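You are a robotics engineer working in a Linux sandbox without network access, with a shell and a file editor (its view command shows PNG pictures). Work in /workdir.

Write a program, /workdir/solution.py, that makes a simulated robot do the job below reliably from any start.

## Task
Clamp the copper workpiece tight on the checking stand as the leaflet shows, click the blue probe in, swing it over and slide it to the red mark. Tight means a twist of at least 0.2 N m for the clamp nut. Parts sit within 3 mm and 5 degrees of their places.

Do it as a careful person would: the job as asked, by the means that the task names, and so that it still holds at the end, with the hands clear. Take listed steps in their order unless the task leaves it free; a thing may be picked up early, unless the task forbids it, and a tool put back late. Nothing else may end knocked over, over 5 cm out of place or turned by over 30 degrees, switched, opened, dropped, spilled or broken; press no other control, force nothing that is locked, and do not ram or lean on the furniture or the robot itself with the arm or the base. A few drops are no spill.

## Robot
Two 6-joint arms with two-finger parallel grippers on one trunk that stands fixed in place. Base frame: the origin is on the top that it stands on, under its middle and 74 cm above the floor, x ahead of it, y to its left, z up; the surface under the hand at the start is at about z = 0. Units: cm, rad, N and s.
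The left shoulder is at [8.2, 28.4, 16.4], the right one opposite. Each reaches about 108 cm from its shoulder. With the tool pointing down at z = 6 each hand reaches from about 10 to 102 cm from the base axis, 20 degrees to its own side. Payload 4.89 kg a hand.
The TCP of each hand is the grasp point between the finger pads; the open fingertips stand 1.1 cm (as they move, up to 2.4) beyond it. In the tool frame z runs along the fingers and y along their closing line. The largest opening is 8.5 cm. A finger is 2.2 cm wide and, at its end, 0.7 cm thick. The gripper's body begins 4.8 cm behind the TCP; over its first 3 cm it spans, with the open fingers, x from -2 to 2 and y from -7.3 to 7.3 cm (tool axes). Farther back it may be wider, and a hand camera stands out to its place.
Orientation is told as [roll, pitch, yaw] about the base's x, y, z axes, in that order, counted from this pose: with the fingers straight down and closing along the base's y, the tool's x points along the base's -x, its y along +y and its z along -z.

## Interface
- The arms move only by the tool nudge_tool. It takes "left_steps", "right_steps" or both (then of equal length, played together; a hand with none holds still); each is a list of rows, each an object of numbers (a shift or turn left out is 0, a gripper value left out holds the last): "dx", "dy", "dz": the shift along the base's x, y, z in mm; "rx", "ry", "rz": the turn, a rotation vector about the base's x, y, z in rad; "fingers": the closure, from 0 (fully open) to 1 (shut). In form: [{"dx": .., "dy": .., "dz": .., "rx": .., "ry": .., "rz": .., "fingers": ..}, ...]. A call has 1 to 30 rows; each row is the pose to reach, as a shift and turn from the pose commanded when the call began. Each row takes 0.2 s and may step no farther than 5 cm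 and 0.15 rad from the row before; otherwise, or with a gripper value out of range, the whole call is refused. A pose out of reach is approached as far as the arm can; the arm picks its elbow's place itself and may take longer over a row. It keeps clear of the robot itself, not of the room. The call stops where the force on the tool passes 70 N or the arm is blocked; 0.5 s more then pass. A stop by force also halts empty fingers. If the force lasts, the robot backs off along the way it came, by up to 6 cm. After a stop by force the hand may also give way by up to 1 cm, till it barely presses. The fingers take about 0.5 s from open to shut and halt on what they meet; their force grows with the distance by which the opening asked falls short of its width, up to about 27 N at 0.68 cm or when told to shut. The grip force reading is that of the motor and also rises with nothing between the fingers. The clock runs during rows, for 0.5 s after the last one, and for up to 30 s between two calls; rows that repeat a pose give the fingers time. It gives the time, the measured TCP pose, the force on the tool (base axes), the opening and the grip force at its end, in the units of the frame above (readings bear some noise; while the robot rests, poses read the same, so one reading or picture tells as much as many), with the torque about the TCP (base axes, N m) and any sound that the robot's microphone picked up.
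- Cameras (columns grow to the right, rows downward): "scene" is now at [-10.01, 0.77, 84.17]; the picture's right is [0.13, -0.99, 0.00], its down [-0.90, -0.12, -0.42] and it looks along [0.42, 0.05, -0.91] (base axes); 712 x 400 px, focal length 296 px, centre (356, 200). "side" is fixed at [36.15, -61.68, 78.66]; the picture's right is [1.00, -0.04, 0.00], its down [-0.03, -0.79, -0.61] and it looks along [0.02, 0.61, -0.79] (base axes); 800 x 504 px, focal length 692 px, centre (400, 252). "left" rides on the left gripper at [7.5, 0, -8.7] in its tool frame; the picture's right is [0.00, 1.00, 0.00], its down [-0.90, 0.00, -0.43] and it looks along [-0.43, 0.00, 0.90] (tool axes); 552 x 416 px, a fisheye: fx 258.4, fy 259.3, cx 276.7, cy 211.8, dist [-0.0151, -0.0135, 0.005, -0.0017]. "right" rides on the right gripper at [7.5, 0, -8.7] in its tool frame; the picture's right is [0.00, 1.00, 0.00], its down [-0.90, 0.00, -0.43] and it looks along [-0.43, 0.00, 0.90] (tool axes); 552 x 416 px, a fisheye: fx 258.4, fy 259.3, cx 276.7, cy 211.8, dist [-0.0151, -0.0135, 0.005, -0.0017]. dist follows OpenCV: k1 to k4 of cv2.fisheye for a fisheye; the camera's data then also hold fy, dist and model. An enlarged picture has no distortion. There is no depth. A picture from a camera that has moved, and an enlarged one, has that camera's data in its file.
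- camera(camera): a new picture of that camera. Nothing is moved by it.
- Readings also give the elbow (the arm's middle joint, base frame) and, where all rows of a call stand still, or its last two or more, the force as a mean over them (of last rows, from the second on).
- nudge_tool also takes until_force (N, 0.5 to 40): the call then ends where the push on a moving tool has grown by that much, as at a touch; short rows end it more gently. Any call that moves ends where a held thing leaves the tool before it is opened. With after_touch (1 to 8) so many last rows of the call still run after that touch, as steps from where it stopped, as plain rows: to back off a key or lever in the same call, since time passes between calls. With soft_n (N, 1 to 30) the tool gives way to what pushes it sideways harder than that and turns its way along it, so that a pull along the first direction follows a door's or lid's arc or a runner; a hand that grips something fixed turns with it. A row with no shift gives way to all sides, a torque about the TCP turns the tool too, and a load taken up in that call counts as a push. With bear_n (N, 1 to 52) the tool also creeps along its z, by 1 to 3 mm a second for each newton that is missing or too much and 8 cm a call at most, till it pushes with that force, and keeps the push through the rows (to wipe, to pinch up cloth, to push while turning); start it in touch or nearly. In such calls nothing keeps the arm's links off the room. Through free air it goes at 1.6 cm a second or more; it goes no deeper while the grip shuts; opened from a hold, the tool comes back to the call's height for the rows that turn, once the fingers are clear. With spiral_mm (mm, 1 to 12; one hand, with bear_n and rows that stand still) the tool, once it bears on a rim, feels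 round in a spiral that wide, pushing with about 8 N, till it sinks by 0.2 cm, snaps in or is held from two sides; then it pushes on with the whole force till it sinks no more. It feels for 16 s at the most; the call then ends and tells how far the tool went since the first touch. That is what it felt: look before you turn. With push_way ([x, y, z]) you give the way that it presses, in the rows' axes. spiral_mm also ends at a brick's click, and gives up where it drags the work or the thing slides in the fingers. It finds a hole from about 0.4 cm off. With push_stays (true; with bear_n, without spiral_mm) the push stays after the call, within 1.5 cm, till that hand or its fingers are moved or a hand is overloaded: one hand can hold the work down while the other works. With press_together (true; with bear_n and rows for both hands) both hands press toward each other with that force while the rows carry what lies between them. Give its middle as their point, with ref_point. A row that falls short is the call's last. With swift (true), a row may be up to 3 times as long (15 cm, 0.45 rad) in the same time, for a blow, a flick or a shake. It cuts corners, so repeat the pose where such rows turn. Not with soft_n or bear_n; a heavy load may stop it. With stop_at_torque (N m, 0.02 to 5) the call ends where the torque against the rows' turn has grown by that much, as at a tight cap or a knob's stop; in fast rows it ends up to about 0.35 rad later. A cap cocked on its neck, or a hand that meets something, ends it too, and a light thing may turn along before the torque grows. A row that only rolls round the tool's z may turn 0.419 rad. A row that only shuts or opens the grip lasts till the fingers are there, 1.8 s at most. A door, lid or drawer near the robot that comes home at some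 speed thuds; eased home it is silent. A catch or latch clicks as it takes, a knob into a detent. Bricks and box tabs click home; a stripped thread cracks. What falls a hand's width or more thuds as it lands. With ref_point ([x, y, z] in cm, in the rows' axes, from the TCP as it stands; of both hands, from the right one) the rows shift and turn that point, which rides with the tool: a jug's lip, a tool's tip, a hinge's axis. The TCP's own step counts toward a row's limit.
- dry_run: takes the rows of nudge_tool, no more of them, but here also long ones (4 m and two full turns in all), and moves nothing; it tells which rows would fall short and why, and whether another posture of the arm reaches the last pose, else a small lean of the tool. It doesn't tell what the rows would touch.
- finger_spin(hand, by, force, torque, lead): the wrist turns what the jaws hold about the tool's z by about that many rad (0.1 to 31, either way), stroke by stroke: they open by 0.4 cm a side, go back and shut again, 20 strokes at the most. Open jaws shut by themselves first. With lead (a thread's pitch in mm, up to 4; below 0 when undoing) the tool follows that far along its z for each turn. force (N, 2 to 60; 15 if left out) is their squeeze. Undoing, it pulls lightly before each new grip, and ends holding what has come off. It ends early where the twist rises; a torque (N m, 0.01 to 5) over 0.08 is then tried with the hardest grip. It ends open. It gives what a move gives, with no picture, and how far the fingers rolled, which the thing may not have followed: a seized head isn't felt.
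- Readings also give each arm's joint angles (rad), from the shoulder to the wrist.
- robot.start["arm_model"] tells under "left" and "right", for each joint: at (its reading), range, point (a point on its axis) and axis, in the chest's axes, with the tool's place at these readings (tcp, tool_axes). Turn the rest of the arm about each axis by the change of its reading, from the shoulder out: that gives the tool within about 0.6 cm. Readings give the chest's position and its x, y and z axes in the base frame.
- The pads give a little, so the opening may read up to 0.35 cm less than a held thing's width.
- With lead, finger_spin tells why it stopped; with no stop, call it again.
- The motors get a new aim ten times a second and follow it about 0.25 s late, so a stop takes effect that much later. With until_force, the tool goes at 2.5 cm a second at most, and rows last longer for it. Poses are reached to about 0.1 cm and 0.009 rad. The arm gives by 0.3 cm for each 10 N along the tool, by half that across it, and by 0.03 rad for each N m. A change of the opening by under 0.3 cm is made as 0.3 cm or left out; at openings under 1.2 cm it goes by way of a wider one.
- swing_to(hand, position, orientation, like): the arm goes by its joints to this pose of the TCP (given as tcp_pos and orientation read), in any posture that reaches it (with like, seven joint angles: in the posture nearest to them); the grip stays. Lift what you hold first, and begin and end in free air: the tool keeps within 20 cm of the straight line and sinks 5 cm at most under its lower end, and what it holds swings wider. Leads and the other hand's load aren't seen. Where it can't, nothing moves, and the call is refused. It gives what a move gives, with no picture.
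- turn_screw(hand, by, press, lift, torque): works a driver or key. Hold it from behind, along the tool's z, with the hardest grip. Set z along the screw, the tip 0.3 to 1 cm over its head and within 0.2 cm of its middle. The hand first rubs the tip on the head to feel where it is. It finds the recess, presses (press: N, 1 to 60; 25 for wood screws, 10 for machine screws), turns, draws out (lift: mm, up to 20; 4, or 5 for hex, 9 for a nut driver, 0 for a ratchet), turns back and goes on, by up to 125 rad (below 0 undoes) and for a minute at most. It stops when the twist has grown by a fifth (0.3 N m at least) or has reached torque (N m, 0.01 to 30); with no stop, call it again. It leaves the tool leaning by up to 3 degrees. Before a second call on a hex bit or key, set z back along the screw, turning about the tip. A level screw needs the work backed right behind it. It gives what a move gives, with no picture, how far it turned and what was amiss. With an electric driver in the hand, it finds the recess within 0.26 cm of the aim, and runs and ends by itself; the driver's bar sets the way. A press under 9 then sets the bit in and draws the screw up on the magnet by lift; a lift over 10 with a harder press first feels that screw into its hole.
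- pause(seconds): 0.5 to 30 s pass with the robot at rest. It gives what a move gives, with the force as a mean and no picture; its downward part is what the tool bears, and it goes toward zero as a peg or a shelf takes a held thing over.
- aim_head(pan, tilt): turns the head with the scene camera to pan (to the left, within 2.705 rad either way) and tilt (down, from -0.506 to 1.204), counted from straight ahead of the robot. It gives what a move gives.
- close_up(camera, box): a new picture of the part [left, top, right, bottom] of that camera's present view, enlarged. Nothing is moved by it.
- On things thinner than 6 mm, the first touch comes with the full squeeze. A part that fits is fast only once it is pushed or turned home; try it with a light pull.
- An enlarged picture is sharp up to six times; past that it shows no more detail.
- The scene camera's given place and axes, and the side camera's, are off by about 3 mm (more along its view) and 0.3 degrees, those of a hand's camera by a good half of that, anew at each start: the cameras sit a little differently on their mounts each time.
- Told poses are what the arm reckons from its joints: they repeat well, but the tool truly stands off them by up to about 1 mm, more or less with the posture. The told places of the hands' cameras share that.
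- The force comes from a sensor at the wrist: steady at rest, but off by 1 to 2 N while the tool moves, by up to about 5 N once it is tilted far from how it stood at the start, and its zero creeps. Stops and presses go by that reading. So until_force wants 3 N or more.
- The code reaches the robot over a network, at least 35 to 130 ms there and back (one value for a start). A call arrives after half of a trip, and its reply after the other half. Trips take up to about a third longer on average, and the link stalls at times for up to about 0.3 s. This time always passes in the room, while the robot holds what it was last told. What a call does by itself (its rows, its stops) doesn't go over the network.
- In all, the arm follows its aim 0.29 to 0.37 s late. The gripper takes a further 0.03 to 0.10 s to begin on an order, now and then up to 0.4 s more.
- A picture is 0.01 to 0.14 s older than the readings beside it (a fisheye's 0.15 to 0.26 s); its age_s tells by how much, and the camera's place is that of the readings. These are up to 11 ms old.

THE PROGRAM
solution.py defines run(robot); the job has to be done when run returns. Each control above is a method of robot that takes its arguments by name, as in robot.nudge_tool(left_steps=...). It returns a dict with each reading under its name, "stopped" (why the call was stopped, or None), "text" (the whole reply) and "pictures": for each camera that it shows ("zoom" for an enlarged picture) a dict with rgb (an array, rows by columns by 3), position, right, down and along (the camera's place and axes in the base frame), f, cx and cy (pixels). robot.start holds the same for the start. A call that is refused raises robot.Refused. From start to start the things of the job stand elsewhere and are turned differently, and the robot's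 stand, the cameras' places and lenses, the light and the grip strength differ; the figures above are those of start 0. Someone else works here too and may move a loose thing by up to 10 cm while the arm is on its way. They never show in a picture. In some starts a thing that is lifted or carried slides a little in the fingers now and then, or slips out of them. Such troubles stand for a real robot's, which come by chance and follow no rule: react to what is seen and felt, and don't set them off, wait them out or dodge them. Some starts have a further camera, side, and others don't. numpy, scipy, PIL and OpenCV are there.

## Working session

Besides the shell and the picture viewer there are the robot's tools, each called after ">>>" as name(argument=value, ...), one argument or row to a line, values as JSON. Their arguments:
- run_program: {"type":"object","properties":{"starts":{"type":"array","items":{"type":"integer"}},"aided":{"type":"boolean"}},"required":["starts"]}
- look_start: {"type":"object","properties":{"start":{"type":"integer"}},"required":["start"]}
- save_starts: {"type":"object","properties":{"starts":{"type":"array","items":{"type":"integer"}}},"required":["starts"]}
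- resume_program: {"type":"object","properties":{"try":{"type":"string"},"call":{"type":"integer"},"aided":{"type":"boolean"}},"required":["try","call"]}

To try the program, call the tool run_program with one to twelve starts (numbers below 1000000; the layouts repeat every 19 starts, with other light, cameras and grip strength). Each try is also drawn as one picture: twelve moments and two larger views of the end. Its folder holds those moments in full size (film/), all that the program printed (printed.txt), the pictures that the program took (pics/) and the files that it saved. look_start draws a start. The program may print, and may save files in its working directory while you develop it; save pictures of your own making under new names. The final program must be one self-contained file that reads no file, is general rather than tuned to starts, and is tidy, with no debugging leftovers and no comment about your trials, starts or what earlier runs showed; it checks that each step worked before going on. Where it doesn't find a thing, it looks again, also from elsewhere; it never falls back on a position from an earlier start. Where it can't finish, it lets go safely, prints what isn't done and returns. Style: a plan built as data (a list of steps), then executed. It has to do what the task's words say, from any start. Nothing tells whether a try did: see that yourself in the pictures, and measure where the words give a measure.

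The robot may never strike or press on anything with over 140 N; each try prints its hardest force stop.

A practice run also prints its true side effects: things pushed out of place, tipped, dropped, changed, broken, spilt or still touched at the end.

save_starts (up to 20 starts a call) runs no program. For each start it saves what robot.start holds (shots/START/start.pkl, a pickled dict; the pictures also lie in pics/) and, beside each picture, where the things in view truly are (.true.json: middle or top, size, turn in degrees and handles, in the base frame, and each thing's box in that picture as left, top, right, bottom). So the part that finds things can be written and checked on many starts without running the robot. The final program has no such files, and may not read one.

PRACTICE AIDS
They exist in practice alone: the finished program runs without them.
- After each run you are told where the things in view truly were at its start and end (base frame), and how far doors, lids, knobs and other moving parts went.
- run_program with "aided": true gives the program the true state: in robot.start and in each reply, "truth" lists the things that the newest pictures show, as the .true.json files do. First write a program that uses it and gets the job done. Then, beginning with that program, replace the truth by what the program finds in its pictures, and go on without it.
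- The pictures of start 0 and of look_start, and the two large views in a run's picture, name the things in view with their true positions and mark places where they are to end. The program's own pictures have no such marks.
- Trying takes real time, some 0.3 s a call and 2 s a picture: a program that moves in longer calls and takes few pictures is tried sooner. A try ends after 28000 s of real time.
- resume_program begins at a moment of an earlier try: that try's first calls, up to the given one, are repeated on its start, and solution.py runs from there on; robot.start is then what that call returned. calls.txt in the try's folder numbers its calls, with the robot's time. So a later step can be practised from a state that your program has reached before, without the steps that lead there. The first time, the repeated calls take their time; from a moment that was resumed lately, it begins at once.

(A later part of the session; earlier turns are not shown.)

```bash
cd /workdir && cat src/50_hand.py
```

```text
# ---------------------------------------------------------------- the hands

class Trouble(Exception):
    """Something that the job needs could not be done."""


@dataclass
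class Hold:
    """A part between the fingers, with its pose in the hand's axes.

    The flat pads leave that pose no yaw but none or half a turn.
    """
    part: Part
    local: np.ndarray
    span: float

    @classmethod
    def between(cls, hand_pose, part, pose):
        flip = np.pi * (part.has_heading(pose) and np.cos(pose[3] - hand_pose[3]) < 0)
        offset = (pose[:3] - hand_pose[:3]) @ axes_of(hand_pose) * [1, 0, 1]
        lean = pose[4] - np.cos(flip) * hand_pose[4]
        local = pose_of(offset, flip, wrapped(lean, np.pi * (2 - part.two_ended)))
        return cls(part, local, part.spans(pose, hand_pose))

    def is_straight(self):
        """Whether the part stands well enough along the fingers to be fitted."""
        return (abs(self.local[[0, 4]]) < self.part.play).all()

    def pivoted(self, pitch):
        """The part's pose, if it has turned to that pitch about the spot where it is pinched."""
        pinch, flip = -1.7 * UP, self.local[3]
        turned = pose_of(pinch, 0, (pitch - self.local[4]) * np.cos(flip))
        return pose_of(point_on(turned, self.local[:3] - pinch), flip, pitch)

    def seen_in(self, view, hand_pose):
        """The part's pose in the fingers as a view shows it: it may have sunk, or even turned."""
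        outline = self.part.detail or self.part.outline

        def best(trials, grain, toll):
            strays = np.linalg.norm((trials - self.pivoted(trials[0, 4]))[:, [0, 2]], axis=1)
            return best_of(zip(view.score(outline, carried(hand_pose, trials), grain) - toll * strays, trials))

        def fitted(start, spread, grains, toll):
            local = fit(lambda v: [(view, outline, carried(hand_pose, v))], start, spread, grains)
            return best(local[None], 0.03, toll)

        unmoved, down = grid(self.local, x=around(0.09, 0.03), y=around(0.18, 0.03)), -UP @ axes_of(hand_pose)
        gripped = self.balls()[:, 2].max() + finger_reach(self.span)
        dropped = np.vstack([shifted(unmoved, drop * down) for drop in np.arange(0, max(gripped, 0.1), 0.05)])
        score, sunk = fitted(best(dropped, 0.035, 0)[1], [0.05, 0.05, 0.15, 0, 0.005], (0.035, 0.03), 0)
        shifts = dict(x=around(1, 0.1), y=[0, sunk[1]], z=around(1.2, 0.1))
        trials = [best(grid(self.pivoted(pitch), **shifts), 0.06, 0.16)
                  for pitch in self.local[4] + around(0.6, 0.03)]
        trials.sort(key=lambda pair: -pair[0])
        rival, askew = best_of(fitted(start, [0.3, 0.05, 0.3, 0, 0.1], (0.07, 0.05, 0.03), 0.16)
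                               for _, start in trials[:8])
        differs = np.linalg.norm((askew - sunk) * [0.4, 0, 0.4, 0, max(self.part.half)]) > 0.2
        log("hold", self.part.name, self.local, "sunk", score, sunk - self.local, "askew", rival, askew - self.local, differs)  #DEV
        return (askew if differs and rival > 1.18 * score else sunk) * [1, 0, 1, 1, 1]

    def hand_poses(self, seat):
        """The poses of the hand that hold the part in that seat."""
        flip, lean = self.local[3:]
        yaws = seat[3] - flip + (ANY_YAW if self.part.outline.turned else LAPS)
        if self.part.outline.turned:
            seat = pose_of(seat[:3], seat[3], np.copysign(seat[4], lean))
        poses = with_yaws(seat[None, :3], yaws, np.cos(flip) * wrapped(seat[4] - lean))
        return moved(poses, -self.local[:3])

    def hand_pose(self, seat, yaw):
        """That one of them which is turned most nearly to this yaw."""
        poses = self.hand_poses(seat)
        return poses[abs(poses[:, 3] - yaw).argmin()]

    def balls(self):
        spans = [np.linspace(-half, half, int(half) + 2) for half in self.part.half]
        points = np.stack(np.meshgrid(*spans), -1).reshape(-1, 3)
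        return np.pad(point_on(self.local, points), ((0, 0), (0, 1)))


def carried(hand_pose, local):
    """The pose of a held part in the base frame, or of each in an array of them."""
    angles = local[..., 3:] + hand_pose[3:] * np.cos(local[..., 3:4] * [0, 1])
    return np.concatenate([point_on(hand_pose, local[..., :3]), angles], -1)


class Hand:
    """One arm with its gripper and camera."""

    CAMERA = np.array([-7.5, 0, 8.7])
    CAMERA_AXES = np.array([[0, 1, 0], [0.903, 0, 0.43], [0.43, 0, -0.903]])
    GIVE = np.array([0.015, 0.015, 0.03])   # cm for each newton

    def __init__(self, robot, name, sounds):
        self.robot, self.name, self.sounds = robot, name, sounds
        self.side = 1 if name == "left" else -1
        self.lens = robot.start["pictures"][name]
        self.base = np.add(robot.start["arm_model"][name]["point"][0], robot.start["chest position"])
        self.mount = np.zeros(6)
        self.stand = None   # the stand's pose as this hand sees it
        self.hold = None
        self.way_out = UP   # the direction from which it has come to its place
        self.way_back = []  # its last route, reversed
        self.read(robot.start)

    def read(self, reply):
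        def reading(key):
            return np.array(reply[f"{self.name}_{key}"])

        self.stopped, self.text = reply["stopped"], reply["text"]
        self.sounds += re.findall(r"\w+", " ".join(re.findall(r"heard: (.*)", self.text)))
        self.force, self.width = reading("contact_force"), float(reading("grip_width"))
        self.axes = Rotation.from_euler("xyz", reading("orientation")).as_matrix()
        joints = reading("joint angles")
        wound = self.side * (joints[6] - joints[0])
        yaw = wound + wrapped(np.arctan2(-self.axes[0, 1], self.axes[1, 1]) - wound)
        self.pose = pose_of(reading("tcp_pos"), yaw, np.arctan2(-self.axes[2, 0], self.axes[2, 2]))

    def heading(self, poses):
        """The direction in which the arm points when the hand is at these poses."""
        out = poses[:, :3] + 24.2 * axes_of(poses)[..., 2] - self.base
        aside = np.arcsin(np.minimum(13.4 / np.hypot(out[:, 0], out[:, 1]), 1))
        return np.arctan2(out[:, 1], out[:, 0]) + self.side * aside

    def balls(self, poses, width, loaded=False):
        """The gripper, the three wrist joints and maybe the load at each pose."""
        local = gripper_balls(width)
        if loaded and self.hold:
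            local = np.vstack([local, self.hold.balls()])
        axes, heading = axes_of(poses), self.heading(poses)
        across = np.stack([-np.sin(heading), np.cos(heading), 0 * heading], 1)
        third = poses[:, :3] + 24.2 * axes[..., 2]
        second = third - 10 * unit(np.cross(across, axes[..., 2]))
        wrist = np.stack([third, second, second + self.side * 12.7 * across], 1)
        centres = np.hstack([poses[:, None, :3] + local[:, :3] @ axes.transpose(0, 2, 1), wrist])
        radii = np.broadcast_to([*local[:, 3], 6.5, 6.5, 6.5], centres.shape[:2])
        return np.dstack([centres, radii])

    def rows_to(self, poses):
        turns = Rotation.from_matrix(axes_of(poses) @ self.axes.T).as_rotvec()
        long_way = turns[:, 2] * (poses[:, 3] - self.pose[3]) < -0.5
        turns[long_way] -= 2 * np.pi * unit(turns[long_way])
        return [dict(zip(("dx", "dy", "dz", "rx", "ry", "rz"), row.tolist()))
                for row in np.hstack([10 * (poses[:, :3] - self.pose[:3]), turns])]

    def nudge(self, rows, **options):
        self.read(self.robot.nudge_tool(**{self.name + "_steps": rows}, **options))

    def dry_run(self, path):
        rows = self.rows_to(subdivided([self.pose, *path], 40, 1.2))
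        return self.robot.dry_run(**{self.name + "_steps": rows})["text"]

    def can_follow(self, path):
        return "every row is in reach" in self.dry_run(path)

    def may_reach(self, pose):
        return "no clear posture" not in self.dry_run([pose])

    def follow(self, path, step=None, **options):
        """Move through these poses; tells whether the hand got to the end."""
        step = step or (2.5 if self.hold else 4.0)
        return self.play(subdivided([self.pose, *path], step, 0.032 * max(step, 2)), **options)

    def play(self, poses, **options):
        for first in range(0, len(poses), 20):
            leg = poses[first:first + 20]
            self.nudge(self.rows_to(leg), **options)
            miss = abs(self.pose - leg[-1])
            if self.stopped or miss[:3].max() > 0.6 or miss[3:].max() > 0.05:
                return False
        return True

    def settle(self, pose):
        """Go to a pose nearby, in free air, and get there exactly."""
        for _ in range(4):
            miss = abs(self.pose - pose)
            if miss[:3].max() < 0.025 and miss[3:].max() < 0.003:
                break
            self.follow([pose], 1.0, until_force=15)
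            if self.stopped:
                raise Trouble(f"the {self.name} hand has met something")

    def feel(self, pose, force=4.0, step=0.3):
        """Move gently toward a pose, stopping at a touch; tells how far it fell short."""
        self.follow([pose], step, until_force=force)
        return np.linalg.norm(self.pose[:3] - pose[:3])

    def press(self, force, **options):
        self.nudge([{}] * 8, bear_n=force, push_way=[0, 0, -1], **options)

    def bear_down(self, force, low_enough):
        """Press for as long as the hand keeps sinking."""
        for _ in range(6):
            level = self.pose[2]
            self.press(force)
            if not low_enough < self.pose[2] < level - 0.25:
                break

    def ease(self, free_force):
        """Give way to whatever pushes harder than it did in free air."""
        for _ in range(3):
            push = self.force - free_force
            if np.linalg.norm(push) < 2.5:
                break
            self.follow([shifted(self.pose, push * self.GIVE)])

    def open_to(self, width):
        self.nudge([{"fingers": float(np.clip(1 - width / OPEN, 0, 1))}])

    def shut(self):
        self.open_to(0)
        self.wait()

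    def spin(self, angle, squeeze, torque):
        """Screw on what is between the fingers; tells the twist that stopped it, if any."""
        self.read(self.robot.finger_spin(hand=self.name, by=angle, force=squeeze, torque=torque,
                                         lead=THREAD_LEAD))
        log("spin text", [l for l in self.text.split("\n") if not l.startswith(("left", "right", "chest", "clock", "head"))])  #DEV
        slipped = re.search(r"at about ([\d.]+) N m", self.text)
        return float(slipped[1]) if slipped else torque * ("rose to the torque" in self.text)

    def spans(self, width):
        return abs(self.width - width) < 0.45

    def check_grip(self):
        if not self.spans(self.hold.span):
            raise Trouble(f"the {self.hold.part.name} has slipped in the fingers")

    def wait(self):
        self.read(self.robot.pause(seconds=0.5))

    def look(self, point, radius):
        """An enlarged picture of what lies within that radius of a point."""
        self.wait()
        lens = self.lens
        ray = self.CAMERA_AXES @ ((point - self.pose[:3]) @ self.axes - self.CAMERA)
        angle = np.arctan2(np.hypot(*ray[:2]), ray[2])
        bent = angle * np.polyval([*lens["dist"][::-1], 1], angle ** 2)
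        middle = np.array([lens["cx"], lens["cy"]]) + lens["f"] * bent * unit(ray[:2])
        reach = lens["f"] * np.arctan(radius / np.linalg.norm(ray))
        return enlarged(self.robot, self.name, lens, middle - reach, middle + reach, self.mount)


def enlarged(robot, camera, picture, low, high, mount):
    """A new view of the part of a camera's picture between two corners."""
    size = np.array(np.shape(picture["rgb"])[1::-1])
    box = np.concatenate([np.clip(low, 0, size - 20), np.clip(high, 20, size)]).astype(int)
    return View(robot.close_up(camera=camera, box=box.tolist())["pictures"]["zoom"], mount)


def head_views(robot, mount, areas):
    """An enlarged picture of each of these areas of the table, from the head."""
    robot.aim_head(pan=0.0, tilt=1.1)
    robot.pause(seconds=0.5)
    whole = View(robot.camera(camera="scene")["pictures"]["scene"])
    corners = [whole.project(np.array([(x, y, 1) for x in area[:, 0] for y in area[:, 1]])) for area in areas]
    return [enlarged(robot, "scene", whole.picture, box.min(0), box.max(0), mount) for box in corners]
```

```bash
cd /workdir && cat src/60_worker.py
```

```text
# ------------------------------------------- getting about, looking, handling

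LOOKOUT = (48, 26, 44)      # the left hand's place while the head looks at the table
ASIDE = (45, 50, 38)        # its place while the right hand works
HUB = (28, 0, 0)            # over this point either hand can turn freely
STANDOFF = 7.0
OPENINGS = ((1.4, 0.3), (0.8, 0.15), (0.45, 0.0))   # opening beyond a part's width, room wanted outside


class Worker:
    """The two hands at the bench, and their skills."""

    def __init__(self, robot):
        self.robot = robot
        self.sounds = []
        self.hands = [Hand(robot, name, self.sounds) for name in ("left", "right")]
        self.bench = Bench()
        self.head_mount = np.zeros(6)
        self.surveyed = False   # whether the bench's loose parts are up to date

    # -- getting about

    def routes(self, hand, goal):
        """Paths to the goal, as low as they can be: straight, then by the hub."""
        solids = self.bench.solids()

        def room(*path):
            return gaps(hand.balls(subdivided(path, 1.5, 0.1), hand.width, True), solids).min()

        def leg(start, end, lowest):
            for z in np.arange(lowest, max(lowest + 1, 45), 1.5):
                ends = [at_height(start, z), at_height(end, z)]
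                if room(*ends) > 1.4:
                    return ends
            return ends

        start = hand.pose
        hub_in, hub_out = (pose_of(HUB, *pose[3:]) for pose in (start, goal))
        yield [*leg(start, goal, max(start[2], goal[2])), goal]
        for lowest in (goal[2], 28):
            yield [*leg(start, hub_in, start[2]), *leg(hub_in, hub_out, max(lowest, goal[2])),
                   *leg(hub_out, goal, goal[2]), goal]

    def travel(self, hand, goal, *then):
        """Go to the goal, if it and the poses after it can be reached; tells whether."""
        for path in self.routes(hand, goal):
            if hand.can_follow([*path, *then]):
                start, hand.way_out = hand.pose, UP
                arrived = hand.follow(path)
                if hand.stopped:
                    raise Trouble(f"the {hand.name} hand was stopped on its way: {hand.stopped}")
                hand.way_back = [*path[::-1], start] if arrived else []
                return arrived
        return False

    def park(self, hand, place):
        goal = pose_of(np.multiply(place, (1, hand.side, 1)))
        if np.linalg.norm(hand.pose - goal) < 1 or self.travel(hand, goal):
            return
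        if not (hand.way_back and hand.follow(hand.way_back) and self.travel(hand, goal)):
            raise Trouble(f"the {hand.name} arm cannot get out of the way")

    def hands_for(self, point):
        """The nearer hand, then the other one, each with the bench to itself."""
        for hand, idle in (self.hands, self.hands[::-1])[::1 if point[1] > -3 else -1]:
            self.park(idle, ASIDE)
            yield hand

    def approach(self, hand, targets, starts, costs, width, solids, margin=0.2):
        """Go to the start of the best way in to a target that is clear and in reach.

        Returns that target's index, or None.
        """
        stages = [shifted(targets, share * (starts - targets)[:, :3] + 0.25 * UP)
                  for share in (0, 0.15, 0.3, 0.5, 0.75, 1)]
        room = np.min([gaps(hand.balls(stage, width), solids) for stage in stages], 0)
        twist = abs(targets[:, 3] - hand.heading(targets))
        costs = (costs + (np.maximum(1.5 - room, 0) ** 2).sum(1) + 0.1 * twist ** 2
                 + 0.2 * np.minimum(abs(targets[:, 3] - hand.pose[3]), 0.5))
        costs[(room.min(1) < margin) | (twist > 2.9)] = np.inf
        wrists = backed(targets, 24)[:, :3]
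        for _ in range(40):
            index = costs.argmin()
            start, target = starts[index], targets[index]
            if np.isinf(costs[index]):
                break
            near = np.linalg.norm(hand.pose - start) < 1.0 and hand.can_follow([start, target])
            if near:
                hand.settle(start)
            if near or hand.may_reach(target) and self.travel(hand, start, target):
                if not near: log("approach", hand.name, target, "room", room[index].min(), "cost", costs[index], "try", _)  #DEV
                hand.way_out = unit(start[:3] - target[:3] + 0.01 * UP)
                return index
            alike = np.linalg.norm(wrists - wrists[index], axis=1) < 3
            costs += np.where(abs(targets[:, 3] - target[3]) < 0.3, np.inf, 3.0) ** alike - 1
        log("no approach", hand.name, targets[0], "tries", _, "room", room.min(1).max())  #DEV
        return None

    def withdraw(self, hand, distance=STANDOFF):
        """Draw the hand back the way it came."""
        start = hand.pose
        hand.follow([shifted(start, distance * hand.way_out)], 2.0)
        if np.linalg.norm(hand.pose[:3] - start[:3]) < distance / 2:
            raise Trouble(f"the {hand.name} hand was stopped drawing back: {hand.stopped}")

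    # -- looking

    def head_views(self, *areas):
        """With the arms out of sight, an enlarged picture of each area from the head."""
        for hand in sorted(self.hands, key=lambda hand: hand.pose[2]):
            self.park(hand, LOOKOUT)
        return head_views(self.robot, self.head_mount, areas)

    def survey(self):
        xs, ys = np.linspace(*AREA[:, 0], 4), np.linspace(*AREA[:, 1], 3)
        tiles = [np.array([[xs[i] - 2, ys[j] - 2], [xs[i + 1] + 3, ys[j + 1] + 2]])
                 for i in range(3) for j in range(2)]
        overview, *views = self.head_views(OVERVIEW, *tiles)
        self.bench.find_loose(overview, views)
        self.surveyed = True
        log("survey", *(f"{p.name} {[(round(float(s), 2), q.round(1).tolist()) for s, q in f]}" for p, f in self.bench.loose.items()))  #DEV

    def look_round(self, part, spot):
        """Look for a part with a hand's camera, from above a spot on the table."""
        poses = np.vstack([with_yaws((spot + 22 * UP)[None], around(2.4, 0.4), lean) for lean in (0, 0.3)])
        poses = shifted(poses, -0.7 * (axes_of(poses) @ Hand.CAMERA) * [1, 1, 0])
        bench = self.bench
        for hand in self.hands_for(spot):
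            hand.open_to(OPEN)
            if self.approach(hand, poses, poses, 3 * poses[:, 4], OPEN, bench.solids()) is not None:
                view = hand.look(spot, 14)
                found = bench.search_all(part, view, area_round(spot, 13))
                bench.rank(part, [pair for pair in found if pair[0] > part.match - 0.07] + bench.loose[part])
                log("look round", spot, [(round(float(s), 2), q.round(1).tolist()) for s, q in bench.loose[part]])  #DEV
                note("round", view, part=part.name, hand=hand.pose, spot=spot)  #DEV
                return

    def locate(self, part):
        """The best (score, pose) of a loose part, looked for all over the table if need be."""
        bench = self.bench
        if not self.surveyed:
            self.survey()
        start, bench.lost_at = bench.lost_at, None
        if start is None:
            start = bench.stand[:3]
        else:
            self.look_round(part, start)
        spots = start + grid(ORIGIN, x=around(64, 16), y=around(80, 16))[:, :3]
        spots = spots[((spots[:, :2] > AREA[0]) & (spots[:, :2] < AREA[1])).all(1)]
        for solid in (*TRUNK, leaflet_solid(bench.leaflet)):
            spots = spots[solid.distance(spots + 2 * UP) > -1.5]
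        for spot in spots[np.argsort(np.linalg.norm(spots - start, axis=1))]:
            if not bench.loose[part]:
                self.look_round(part, spot)
        if not bench.loose[part]:
            self.surveyed, bench.doubted = False, []
            raise Trouble(f"the {part.name} is nowhere to be seen")
        return bench.loose[part][0]

    def lose_track(self, pose):
        """Note that a part is somewhere near this pose, and others may have moved."""
        self.bench.lost_at, self.surveyed = pose[:3] * [1, 1, 0], False

    def examine(self, hand, part, pose):
        """A part's exact pose from close by, or None if it is not about there."""
        view = hand.look(pose[:3], max(part.half) + 3)
        found = self.bench.search_all(part, view, area_round(pose, 3))
        score, seen = best_of((score + 0.12 * max(1 - np.linalg.norm((seen - pose)[:3]), 0) - 0.06, seen)
                              for score, seen in found)
        if seen is not None:
            spread = [0.2, 0.2, 0, 0.05 * part.has_heading(seen), 0]
            seen = polished(view, part.outline, seen, spread, 0.06)[1]
        log("examine", part.name, score, seen, None if seen is None else seen - pose, truth(part))  #DEV
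        note("examine", view, part=part.name, hand=hand.pose, pose=seen)  #DEV
        if score > part.match:
            return seen
        return None if seen is None or part is PIN else find_propped(view, part, seen)

    # -- handling

    def reach_over(self, part, pose):
        """Bring a hand in line with its grip on a part; returns the hand and that grip, or None."""
        grips = part.grips(pose, self.bench.floor_under(part, pose))
        starts, leans = backed(grips, STANDOFF), abs(grips[:, 4])
        solids = self.bench.solids(but=pose)
        eyes = starts[:, :3] + axes_of(starts) @ Hand.CAMERA
        off_centre = np.linalg.norm(grips[:, :2] - pose[:2], axis=1) > 0.01
        costs = 24 * np.maximum(0.5 - leans, 0) if pose[4] else 8 * off_centre + 6 * leans
        costs += 2.0 * (gaps(sight_lines(eyes, pose[:3]), solids).min(1) < 0.5)
        costs += 3.0 * abs(np.sin(2 * (grips[:, 3] - pose[3]))) * part.has_heading(pose)
        blocked = [other for other in self.bench.blocked if np.linalg.norm(other[:2] - pose[:2]) < 3]
        for other in blocked:
            costs += 6.0 * ((np.linalg.norm(grips[:, :3] - other[:3], axis=1) < 1.5)
                            & (abs(wrapped(grips[:, 3] - other[3], np.pi)) < 0.5))
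        spans = part.spans(pose, grips)
        for span in dict.fromkeys(spans):
            fitting = np.where(spans == span, costs, np.inf)
            for hand in self.hands_for(pose):
                for spare, margin in OPENINGS[min(len(blocked) // 2, 2):]:
                    if abs(hand.width - span - spare) > 0.15:
                        hand.open_to(span + spare)
                    index = self.approach(hand, grips, starts, fitting, span + spare, solids, margin)
                    if index is not None:
                        return hand, grips[index]
        return None

    def drag_clear(self, pose):
        """Take the workpiece by its boss and draw it away from what is beside it; tells whether."""
        def on_boss(place):
            return with_yaws(point_on(place, [(*BOSS, 0.48 + finger_reach(2.8))]), ANY_YAW)

        def room(shift):
            body = Hold(WORKPIECE, shifted(pose, shift), 0).balls()
            return min(gaps(body, solids[1:]).min(), 3)

        solids, grips = self.bench.solids(but=pose), on_boss(pose)
        way = max(ring(2.5, 0)[:, 0], key=lambda way: sum(room(share * way) for share in (0.3, 0.6, 1)))
        for hand in self.hands_for(pose):
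            hand.open_to(3.8)
            index = self.approach(hand, grips, backed(grips, STANDOFF), 0, 3.8, solids)
            seen = None if index is None else self.examine(hand, WORKPIECE, pose)
            if seen is not None and np.linalg.norm(on_boss(seen)[index] - grips[index]) < 0.5:
                hand.settle(backed(on_boss(seen)[index], STANDOFF))
                if hand.feel(on_boss(seen)[index]) < 0.3:
                    hand.shut()
                    hand.feel(shifted(hand.pose, way), 15)
                log("dragged", way, hand.pose - grips[index], hand.width, hand.force)  #DEV
                self.let_go(hand)
                self.lose_track(pose)
                return True
        return False

    def line_up(self, part):
        """Get a hand over a part, as seen from close by; returns the hand, its grip and the part's pose."""
        for _ in range(10):
            score, pose = self.locate(part)
            hand, grip = self.reach_over(part, pose) or (None, None)
            if not hand and part is WORKPIECE and not pose[4] and self.drag_clear(pose):
                continue
            seen = hand and self.examine(hand, part, pose)
            if seen is None:
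                self.bench.doubt(part, pose)
                if hand and part.is_sure(score):
                    self.lose_track(pose)
                continue
            self.bench.replace(part, pose, seen)
            grips = part.grips(seen, self.bench.floor_under(part, seen))
            weights, expected = np.array([1, 1, 1, 3, 3]), shifted(grip, seen[:3] - pose[:3])
            alike = grips[np.linalg.norm((grips - expected) * weights, axis=1).argmin()]
            if seen[4] == pose[4] and np.linalg.norm((alike - grip) * weights) < 0.4:
                return hand, alike, seen
        raise Trouble(f"no hand gets at the {part.name}")

    def pick_up(self, part):
        """Find a part, grip it and lift it; returns the hand."""
        hand, grip, pose = self.line_up(part)
        hand.settle(backed(grip, STANDOFF))
        reached = hand.feel(grip) < 0.3
        if reached:
            hand.shut()
        else:
            self.bench.blocked.append(grip)
        log("gripped", hand.pose, hand.pose - grip, hand.width, hand.force, _G)  #DEV
        if not (reached and hand.spans(part.spans(pose, grip))):
            self.let_go(hand)
            self.lose_track(pose)
            raise Trouble(f"the fingers did not get round the {part.name}")
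        hand.hold = Hold.between(hand.pose, part, pose)
        self.bench.replace(part, pose, None)
        lifted = shifted(hand.pose, UP)
        hand.follow([lifted, backed(lifted, 5 if part is PROBE else 2.5)], 1.0)
        self.measure_hold(hand)
        hand.check_grip()
        return hand

    def measure_hold(self, hand):
        """See how the part sits in the fingers now."""
        hold = hand.hold
        view = hand.look(carried(hand.pose, hold.local)[:3], max(hold.part.half) + 1.5)
        note("hold", view, part=hold.part.name, hand=hand.pose, local=hold.local, width=hand.width)  #DEV
        if hand.spans(2 * hold.part.half[1]):
            hold.local = hold.seen_in(view, hand.pose)

    def carry_over(self, hand, seat, height, solids):
        """Carry the held part to this height over its seat, allowing for how it has slid.

        Returns the hand's pose for the part in the seat, or None.
        """
        for _ in range(3):
            targets = hand.hold.hand_poses(seat)
            index = self.approach(hand, targets, shifted(targets, height * UP), 0, hand.width + 1.2, solids)
            if index is None:
                break
            self.measure_hold(hand)
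            home = hand.hold.hand_pose(seat, targets[index, 3])
            if np.linalg.norm((home - targets[index]) * [1, 1, 1, 5, 5]) < 0.5:
                return home
        return None

    def let_go(self, hand):
        """Open the fingers a little and draw the hand back."""
        hand.open_to(min(hand.width + 1.2, OPEN))
        hand.hold = None
        self.withdraw(hand)

    def lower(self, hand, home, entry, push):
        """Lower the held part till it bears, feeling for the way in if it catches.

        Tells whether it got home.
        """
        seat, width = carried(home, hand.hold.local), hand.width

        def excess():
            return carried(hand.pose, hand.hold.local)[2] - seat[2]

        hand.settle(shifted(home, (entry + 0.8) * UP))
        hand.wait()
        free_force = hand.force
        hand.feel(shifted(home, -0.5 * UP), 4.0, 0.15)
        log("touch", hand.pose - home, hand.force - free_force, bool(hand.stopped))  #DEV
        if not hand.spans(width):
            self.lose_track(seat)
            self.let_go(hand)
            raise Trouble("the part has slipped out of the fingers")
        hand.bear_down(push, home[2] + 0.2)
        if entry and excess() > 0.5:
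            self.measure_hold(hand)
        for _ in range(2):
            if entry and excess() > 0.5:
                hand.press(push, spiral_mm=4)
                log("spiral", hand.pose - home, hand.force - free_force, hand.stopped)  #DEV
                hand.bear_down(push, home[2] + 0.2)
        log("press", hand.pose - home, hand.force - free_force, bool(hand.stopped))  #DEV
        hand.ease(free_force)
        return abs(excess()) < 0.5

    def resting_places(self, hand):
        """Where the held part may be left, as (pose, entry): upright if it can be, at worst as it is."""
        part, bench = hand.hold.part, self.bench
        if part is PROBE:
            yield from ((at_height(holder.pose, part.perch), 4.0) for holder in bench.holder)
        spots = level_grid(np.array([[18, -20], [44, 22]]), 1.0, 2.0).reshape(-1, 3)
        room = np.min([solid.distance(spots + z * UP) for solid in bench.solids()[1:] for z in (0, 7)], 0)
        costs = (0.03 * np.linalg.norm(spots - hand.pose[:3], axis=1)
                 + 0.1 * np.maximum(abs(spots[:, 1]) - 10, 0) - np.minimum(room, part.half[0] + 8))
        yaw = bench.stand[3] + np.copysign(QUARTER, np.sin(hand.pose[3] + hand.hold.local[3]))
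        lowest = min(hand.hold.balls()[:, 2].min(), -finger_reach(hand.width))
        for z, pitch in (*part.rests, (hand.hold.local[2] - lowest, hand.hold.local[4])):
            for _, spot in best_apart(spots, -costs, 4, 8):
                for turn in [0] if part.outline.turned else [0, np.pi]:
                    yield pose_of((*spot[:2], z), yaw + turn, pitch), 0

    def set_down(self, hand):
        """Leave the held part where it is safe and can be picked up again."""
        part = hand.hold.part
        for place, entry in self.resting_places(hand):
            home = self.carry_over(hand, shifted(place, 0.3 * UP), entry + 2.5, self.bench.solids(but=place))
            if home is not None and (self.lower(hand, shifted(home, -0.3 * UP), entry, 3) or not entry):
                pose = carried(hand.pose, hand.hold.local)
                log("set down", pose, hand.force)  #DEV
                self.bench.replace(part, None, pose_of((*pose[:2], place[2]), pose[3], place[4]))
                if not entry and (place[2], place[4]) not in part.rests:
                    self.lose_track(pose)
                self.let_go(hand)
                return
        raise Trouble(f"there is no free spot for the {part.name}")
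```

```bash
cd /workdir && cat src/70_job.py src/90_plan.py src/95_dev.py
```

```text
# ----------------------------------------------------------------- the job

FIRM_TWIST = 0.38       # N m
SWING_SLACK = 0.015     # rad


@dataclass
class Seat:
    """Where a part goes on the stand, and how it goes in."""
    part: Part
    spot: tuple     # its middle once it is in
    entry: float    # how far it goes in after it first meets its counterpart
    push: float     # N
    yaw: float = 0.0

    def on(self, frame):
        """The part's pose in the seat, if the spot is given in this frame."""
        return moved(frame, self.spot) + [0, 0, 0, self.yaw, 0]


class Job(Worker):
    """The steps of the job."""

    twist = 0.0     # the most that the nut has been felt to take
    upset = False   # whether a step has gone wrong and left the hands anyhow

    def get_bearings(self):
        """Find the stand and the leaflet, and gauge each camera on the stand."""
        for hand in self.hands:
            hand.follow([at_height(hand.pose, max(hand.pose[2], 42))])
        for hand in self.hands:
            hand.follow([pose_of(np.multiply(LOOKOUT, (1, hand.side, 1)))])
        overview, = head_views(self.robot, np.zeros(6), [OVERVIEW])
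        views = chain([overview], (hand.look(np.mean(AREA, 0) @ np.eye(2, 3), 40) for hand in self.hands))
        view = next((view for view in views if self.bench.find_fixtures(view)), None)
        if view is None:
            raise Trouble("the checking stand and the leaflet are not to be seen")
        self.bench.swing = self.bench.find_swing_arm(view)[1][3] - self.bench.stand[3]
        for hand in self.hands_for(self.bench.stand):
            self.gauge_hand(hand)

        def sighting(mount):
            overview.correct(mount)
            return [(overview, STAND, self.bench.stand)]

        self.head_mount = fit(sighting, np.zeros(6), [0.3, 0.3, 0.5] + [0.005] * 3, (0.35, 0.2, 0.15))
        overview.correct(self.head_mount)
        self.bench.swing = self.bench.find_swing_arm(view)[1][3] - self.bench.stand[3]
        log("bearings", self.bench.stand, self.bench.leaflet, np.degrees(self.bench.swing))  #DEV

    def gauge_hand(self, hand):
        """Views of the stand from several sides tell its pose and the camera's mount."""
        stand, views = self.bench.stand, []
        for yaw, z in ((0, 26), (1.5, 17.5), (0, 17.5), (-1.5, 17.5)):
            if self.travel(hand, pose_of(point_on(stand, (-5.5, 0, z)), yaw * hand.side)):
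                views.append(hand.look(point_on(stand, (-3.5, 0, PLATE_TOP)), 11))

        def sightings(values):
            for view in views:
                view.correct(values[5:])
            return [(view, STAND, values[:5]) for view in views]

        if len(views) < 3:
            raise Trouble(f"the {hand.name} hand cannot look at the stand")
        values = fit(sightings, [*stand, *hand.mount], [0.5, 0.5, 0, 0.02, 0, 0.2, 0.2, 0.25] + [0.004] * 3,
                     (0.3, 0.2, 0.12, 0.07, 0.04))
        scores = [view.score(outline, pose, 0.04)[0] for view, outline, pose in sightings(values)]
        log("gauge", hand.name, values[:5], values[5:8], 1000 * values[8:], np.array(scores))  #DEV
        if min(scores) < 0.5:
            raise Trouble(f"the {hand.name} camera does not show the stand clearly")
        self.bench.stand = hand.stand = values[:5]
        hand.mount = values[5:]

    def bring(self, part, seat_of, height):
        """Fetch a part and hold it at this height over its seat, with a straight grip.

        Returns the hand and its pose for the part in the seat.
        """
        for _ in range(6):
            hand = self.pick_up(part)
            if hand.hold.is_straight():
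                home = self.carry_over(hand, seat_of(hand), height, self.bench.solids())
                hand.check_grip()
                if home is not None and hand.hold.is_straight():
                    return hand, home
            self.set_down(hand)
        raise Trouble(f"the {part.name} cannot be held straight over its place")

    def insert(self, hand, home, entry, push):
        if not self.lower(hand, home, entry, push):
            raise Trouble(f"the {hand.hold.part.name} does not go in")
        hand.check_grip()

    def sees_in_seat(self, hand, part, seat, proud=0.0):
        """Whether the part is in its seat, or up to that much higher; seen from several sides if need be."""
        outline = part.outline.above(PLATE_TOP - seat[2])
        spread = [0.05, 0.05, 0.3, 0.02 * part.has_heading(seat), 0]
        for pose in hand.pose + np.outer((0, 0.9, -0.9), (0, 0, 0, 1, 0)):
            if np.allclose(pose, hand.pose) or self.travel(hand, pose):
                view = hand.look(seat[:3], max(part.half) + 2)
                score, seen = best_of(polished(view, outline, shifted(seat, z * UP), spread, 0.1)
                                      for z in np.arange(0, proud + 0.1, 0.3))
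                log("seated", part.name, score, seen - seat)  #DEV
                note("seated", view, part=part.name, hand=hand.pose, pose=seat)  #DEV
                miss = seen[:3] - seat[:3] - np.clip(seen[2] - seat[2], 0, proud) * UP
                if score > part.match and np.linalg.norm(miss) < 0.24 + 0.02 * part.half[2]:
                    return True
        return False

    def check_seat(self, hand, part, seat):
        if not self.sees_in_seat(hand, part, seat):
            self.lose_track(seat)
            raise Trouble(f"the {part.name} is not in its place")
        self.bench.note_fitted(part, seat)

    def has_fallen_in(self, part, seat, proud=0.0):
        """Whether a part that was lost near its seat turns out to be in it."""
        bench = self.bench
        if bench.lost_at is None or np.linalg.norm(bench.lost_at[:2] - seat[:2]) > 5:
            return False
        over = pose_of(seat[:3] + (part.half[2] + 9) * UP)
        hand = next((hand for hand in self.hands_for(seat) if self.travel(hand, over)), None)
        if hand:
            hand.open_to(6)
            if self.sees_in_seat(hand, part, seat, proud):
                bench.note_fitted(part, seat)
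                bench.lost_at = None
                return True
        return False

    def fit_part(self, seat):
        if self.has_fallen_in(seat.part, seat.on(self.bench.stand)):
            return
        hand, home = self.bring(seat.part, lambda hand: seat.on(hand.stand), seat.entry + 2)
        self.insert(hand, home, seat.entry, seat.push)
        self.let_go(hand)
        self.check_seat(hand, seat.part, seat.on(hand.stand))

    def screw_on(self, seat):
        """Stand the nut on the stud's end, and run it down till it turns no more."""
        if self.has_fallen_in(NUT, seat.on(self.bench.stand), seat.entry):
            return
        hand, start = self.bring(NUT, lambda hand: shifted(seat.on(hand.stand), seat.entry * UP), 2)
        self.insert(hand, start, 0, seat.push)
        hand.hold = None
        for _ in range(5):
            self.twist = hand.spin(12, 15, FIRM_TWIST)
            log("spin", self.twist, hand.pose - start, hand.force)  #DEV
            if self.twist:
                break
            hand.settle(at_height(hand.pose, max(hand.pose[2], start[2] - seat.entry + 0.1)))
        self.withdraw(hand)
        self.check_seat(hand, NUT, seat.on(hand.stand))

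    def tighten(self, needed):
        """Turn the nut on till it resists, then give it hard strokes, and try it with that twist."""
        nut = self.bench.place_of(NUT)
        hand = min(self.hands, key=lambda hand: np.linalg.norm(hand.pose[:3] - nut[:3]))
        grips = with_yaws((nut[:3] + (finger_reach(2.6) - 0.58) * UP)[None], around(1.6, 0.2))
        hand.open_to(3.8)
        index = self.approach(hand, grips, backed(grips, 3), 0, 3.8, self.bench.solids(but=nut))
        if index is None or hand.feel(grips[index]) > 0.3:
            raise Trouble("the fingers do not get round the nut")

        def strokes(depth, angle, torque):
            hand.settle(pose_of(grips[index, :3] - depth * UP, hand.pose[3]))
            return hand.spin(angle, 60, torque)

        for _ in range(5):
            self.twist = self.twist or strokes(0, 12, FIRM_TWIST)
        for _ in range(3):
            if strokes(0.22, 2.5, FIRM_TWIST) >= FIRM_TWIST:
                break
        self.twist = max(self.twist, strokes(0, 1, needed))
        log("tighten", self.twist, hand.pose, hand.force)  #DEV
        self.withdraw(hand)
        if self.twist < needed:
            raise Trouble(f"the nut has not been felt to take a twist of {needed} N m")
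        if not self.sees_in_seat(hand, NUT, nut):
            raise Trouble("the nut is not down on the washer")

    def watch_swing_arm(self, hand):
        """Read the arm's angle with a hand's camera; returns the view and the arm's frame."""
        bench = self.bench
        view = hand.look(point_on(bench.arm_frame(), (-7, 0, SCALE_TOP)), 9)
        score, frame = bench.find_swing_arm(view)
        log("swing arm", score, frame - bench.arm_frame(0), np.degrees(frame[3] - bench.stand[3]))  #DEV
        note("swing", view, hand=hand.pose, frame=frame)  #DEV
        if score < 0.45:
            raise Trouble("the swing arm is not to be seen clearly")
        bench.set_swing(frame[3] - bench.stand[3], bench.travel)
        return view, frame

    def click_in(self, seat):
        bench = self.bench
        if self.has_fallen_in(PROBE, seat.on(bench.slide_frame()), seat.entry):
            return
        hand, home = self.bring(PROBE, lambda _: seat.on(bench.slide_frame()), seat.entry + 3)
        view, frame = self.watch_swing_arm(hand)
        score, slide = find_slide(view, frame)
        log("slide", score, slide - frame)  #DEV
        if score < 0.3:
            raise Trouble("the probe's socket is not to be seen clearly")
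        bench.set_swing(bench.swing, np.linalg.norm(slide[:2] - frame[:2]))
        self.insert(hand, hand.hold.hand_pose(seat.on(slide), home[3]), seat.entry, 8)
        free_force = hand.force
        hand.press(seat.push)
        log("click", hand.pose - home, hand.force)  #DEV
        hand.ease(free_force)
        if not self.clicked():
            self.measure_hold(hand)
            miss = carried(hand.pose, hand.hold.local) - seat.on(slide)
            if np.linalg.norm(miss * [1, 1, 1, 0, 8]) > 0.7:
                raise Trouble("the probe has missed its socket")
        bench.follow_socket(carried(hand.pose, hand.hold.local))
        self.let_go(hand)
        self.check_seat(hand, PROBE, seat.on(bench.slide_frame()))

    def press_home(self, push):
        """If the probe's catch has not been heard to take, press on the probe's end."""
        top = shifted(self.bench.place_of(PROBE), (PROBE.half[2] + finger_reach(0)) * UP)
        tops = with_yaws(top[None, :3], around(1.6, 0.4))
        if self.clicked():
            return
        for hand in self.hands_for(top):
            hand.shut()
            solids = self.bench.solids(but=self.bench.place_of(PROBE))
            index = self.approach(hand, tops, backed(tops, STANDOFF), 0, 0, solids)
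            if index is not None:
                hand.feel(backed(tops[index], -0.5))
                hand.bear_down(push, top[2] - 0.5)
                log("press home", hand.pose - tops[index], hand.force)  #DEV
                self.withdraw(hand, 3)
                break
        if not self.clicked():
            raise Trouble("the probe has not clicked in")

    def clicked(self):
        """Whether the last thing heard from the probe's catch was that it took."""
        return [sound for sound in self.sounds if sound in ("snap", "pop")][-1:] == ["snap"]

    def swing_home(self):
        bench = self.bench

        def at_knob(swing):
            return moved(bench.arm_frame(swing), (*KNOB, KNOB_TOP + 0.8))

        for hand in self.hands_for(at_knob(bench.swing)):
            hand.open_to(2.4)
            over = backed(at_knob(bench.swing), 6)
            if self.travel(hand, over, *(at_knob(swing) for swing in np.linspace(bench.swing, 0, 4))):
                break
        else:
            raise Trouble("no hand can swing the arm")
        self.watch_swing_arm(hand)
        hand.settle(backed(at_knob(bench.swing), 3))
        hand.wait()
        free_force = hand.force
        if hand.feel(at_knob(bench.swing)) > 0.3:
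            raise Trouble("the fingers do not get round the knob")
        arc = [*np.arange(bench.swing, 0.05, -0.035), *np.arange(0.05, -0.1, -0.01)]
        hand.play(np.array([at_knob(swing) for swing in arc]), until_force=7)
        log("swung", hand.pose - at_knob(0), hand.force - free_force, bool(hand.stopped))  #DEV
        hand.ease(free_force)
        bench.set_swing(max(hand.pose[3] - bench.stand[3], 0), bench.travel)
        self.let_go(hand)
        self.watch_swing_arm(hand)
        if abs(bench.swing) > SWING_SLACK:
            raise Trouble("the arm has not swung all the way")

    def way_to_mark(self, hand):
        """How far outward the slide has to go for its pointer to meet the red mark."""
        view, frame = self.watch_swing_arm(hand)
        mark, pointer = (place_on_scale(view, frame, colour) for colour in ("red", "yellow"))
        log("mark", mark, pointer)  #DEV
        if mark is None or pointer is None:
            raise Trouble("the pointer and the red mark are not to be seen")
        self.bench.set_swing(self.bench.swing, pointer + SOCKET[0])
        return mark - pointer

    def slide_to_mark(self):
        """Push the probe along with the open fingers either side of it."""
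        bench, play = self.bench, 0.5

        def at_probe(way=0.0):
            return moved(bench.slide_frame(), (SOCKET[0] - way, SOCKET[1], 12.6)) + [0, 0, 0, QUARTER, 0]

        for hand in self.hands_for(shifted(at_probe(), (0, -20, 0))):
            hand.open_to(2 * (PROBE.half[1] + play))
            if self.travel(hand, backed(at_probe(), STANDOFF), at_probe()):
                break
        else:
            raise Trouble("no hand can reach the probe")
        way, lags = self.way_to_mark(hand), {1: play + 0.06, -1: play + 0.06}
        for _ in range(5):
            if abs(way) < 0.1:
                break
            direction, goal = np.sign(way), at_probe(way)
            hand.settle(backed(at_probe(), 6))
            if hand.feel(at_probe()) > 0.3:
                raise Trouble("the fingers do not get round the probe")
            hand.feel(at_probe(way + direction * lags[direction]), 10, 0.15)
            log("slid", hand.pose - goal, hand.force)  #DEV
            hand.follow([goal, backed(goal, STANDOFF)], 1.0)
            way = self.way_to_mark(hand)
            lags[direction] += np.clip(0.5 * direction * way, -0.1, 0.1)
        if abs(way) > 0.18:
            raise Trouble("the pointer does not stay at the red mark")

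    def clear_hands(self):
        for hand in sorted(self.hands, key=lambda hand: hand.pose[2]):
            self.park(hand, LOOKOUT)

    def recover(self):
        """After a step has gone wrong: empty the hands safely and draw them back."""
        for hand in self.hands:
            hand.wait()
            if hand.hold and hand.width < 0.4:
                hand.hold = None
                self.lose_track(hand.pose)
            if hand.hold:
                self.set_down(hand)
            elif hand.pose[2] < 20:
                hand.follow([shifted(hand.pose, STANDOFF * hand.way_out)], 2.0)
        self.upset = False


# ---------------------------------------------------------------- the plan

PLAN = [
    ("find the checking stand", Job.get_bearings),
    ("put in the first pin", Job.fit_part, Seat(PIN, (*HOLES[0], 2.1), entry=1.4, push=12)),
    ("put in the second pin", Job.fit_part, Seat(PIN, (*HOLES[1], 2.1), entry=1.4, push=12)),
    ("lay the workpiece on the pins", Job.fit_part,
     Seat(WORKPIECE, (*np.mean(HOLES, 0), 2.8), entry=2.3, push=12, yaw=-QUARTER)),
    ("put the washer on the stud", Job.fit_part, Seat(WASHER, (*STUD, 3.4), entry=1.1, push=5)),
    ("screw the nut on", Job.screw_on, Seat(NUT, (*STUD, 4.35), entry=0.68, push=5)),
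    ("tighten the nut", Job.tighten, 0.2),
    ("put the probe in its socket", Job.click_in, Seat(PROBE, (*SOCKET, 9.8), entry=5.0, push=23)),
    ("see that the probe has clicked in", Job.press_home, 28),
    ("swing the probe over", Job.swing_home),
    ("slide the probe to the red mark", Job.slide_to_mark),
    ("see that the probe is still in", Job.press_home, 28),
    ("clear the hands", Job.clear_hands),
]
ATTEMPTS = 8


def attempt(job, title, action, *arguments):
    """Carry out one step, trying again after a mishap; tells whether it is done."""
    for _ in range(ATTEMPTS):
        try:
            if job.upset:
                job.recover()
            action(job, *arguments)
            print(f"Done: {title}.")
            return True
        except (Trouble, job.robot.Refused) as trouble:
            print(f"Setback while trying to {title}: {trouble}.")
            job.upset = True
    return False


def run(robot):
    job = Job(robot)
    dev_start(job)  #DEV
    for number, step in enumerate(PLAN):
        if not attempt(job, *step):
            attempt(job, *PLAN[-1])
            print("Not done:", "; ".join(title for title, *_ in PLAN[number:-1] or [step]) + ".")
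            return
    print("The job is done.")
#DEVFILE
np.set_printoptions(suppress=True, linewidth=200, precision=2)
_J = []
_T = []
_G = []
def dev_start(job):
    import time
    _J[:] = [job, time.time(), 0]
    open("log.txt", "w").close()
    r = job.robot
    class Counting:
        def __getattr__(self, k):
            v = getattr(r, k)
            if not callable(v) or k == "Refused": return v
            def call(**kw):
                _J[2] += 1
                out = v(**kw)
                if "clock" in out: _J[3:] = [out["clock"]]
                if out.get("truth"): _T[:] = out["truth"]
                _G[:] = [out.get("left_grasp_force"), out.get("right_grasp_force")]
                if out.get("stopped") and "as much as was asked" not in str(out["stopped"]) and k != "finger_spin": log("STOP", k, out["stopped"])
                if "heard" in out["text"]: log("HEARD", k, [l for l in out["text"].split("\n") if "heard" in l])
                return out
            return call
    job.robot = Counting()
    for h in job.hands: h.robot = job.robot
def log(*a):
    if _J:
        with open("log.txt", "a") as f:
            _print("[%d %.0f]" % (_J[2], (_J[3:] or [0])[0]), *(round(float(v), 2) if isinstance(v, (float, np.floating)) else v for v in a), file=f)
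import builtins
_print = builtins.print
def print(*a, **k):
    if not _J: return _print(*a, **k)
    log(*a)
    if not _J or not a[0].startswith("Done"): _print(*(str(v)[:150] if _J else v for v in a))
def truth(part):
    return [(t["centre"], t["yaw"], t["tilt"]) for t in _T if part.name in t["name"] and "leaflet" not in t["name"] and "slide" not in t["name"]]
_N = []
def note(kind, view, **data):
    import pickle
    if not _J: return
    pic = dict(view.picture); pic["rgb"] = cv2.imencode(".png", np.asarray(pic["rgb"], np.uint8))[1]
    _N.append(dict(kind=kind, call=_J[2], picture=pic, mount=view.mount, stand=_J[0].bench.stand, truth=list(_T), **data))
    pickle.dump(_N, open("notes.pkl", "wb"))
```

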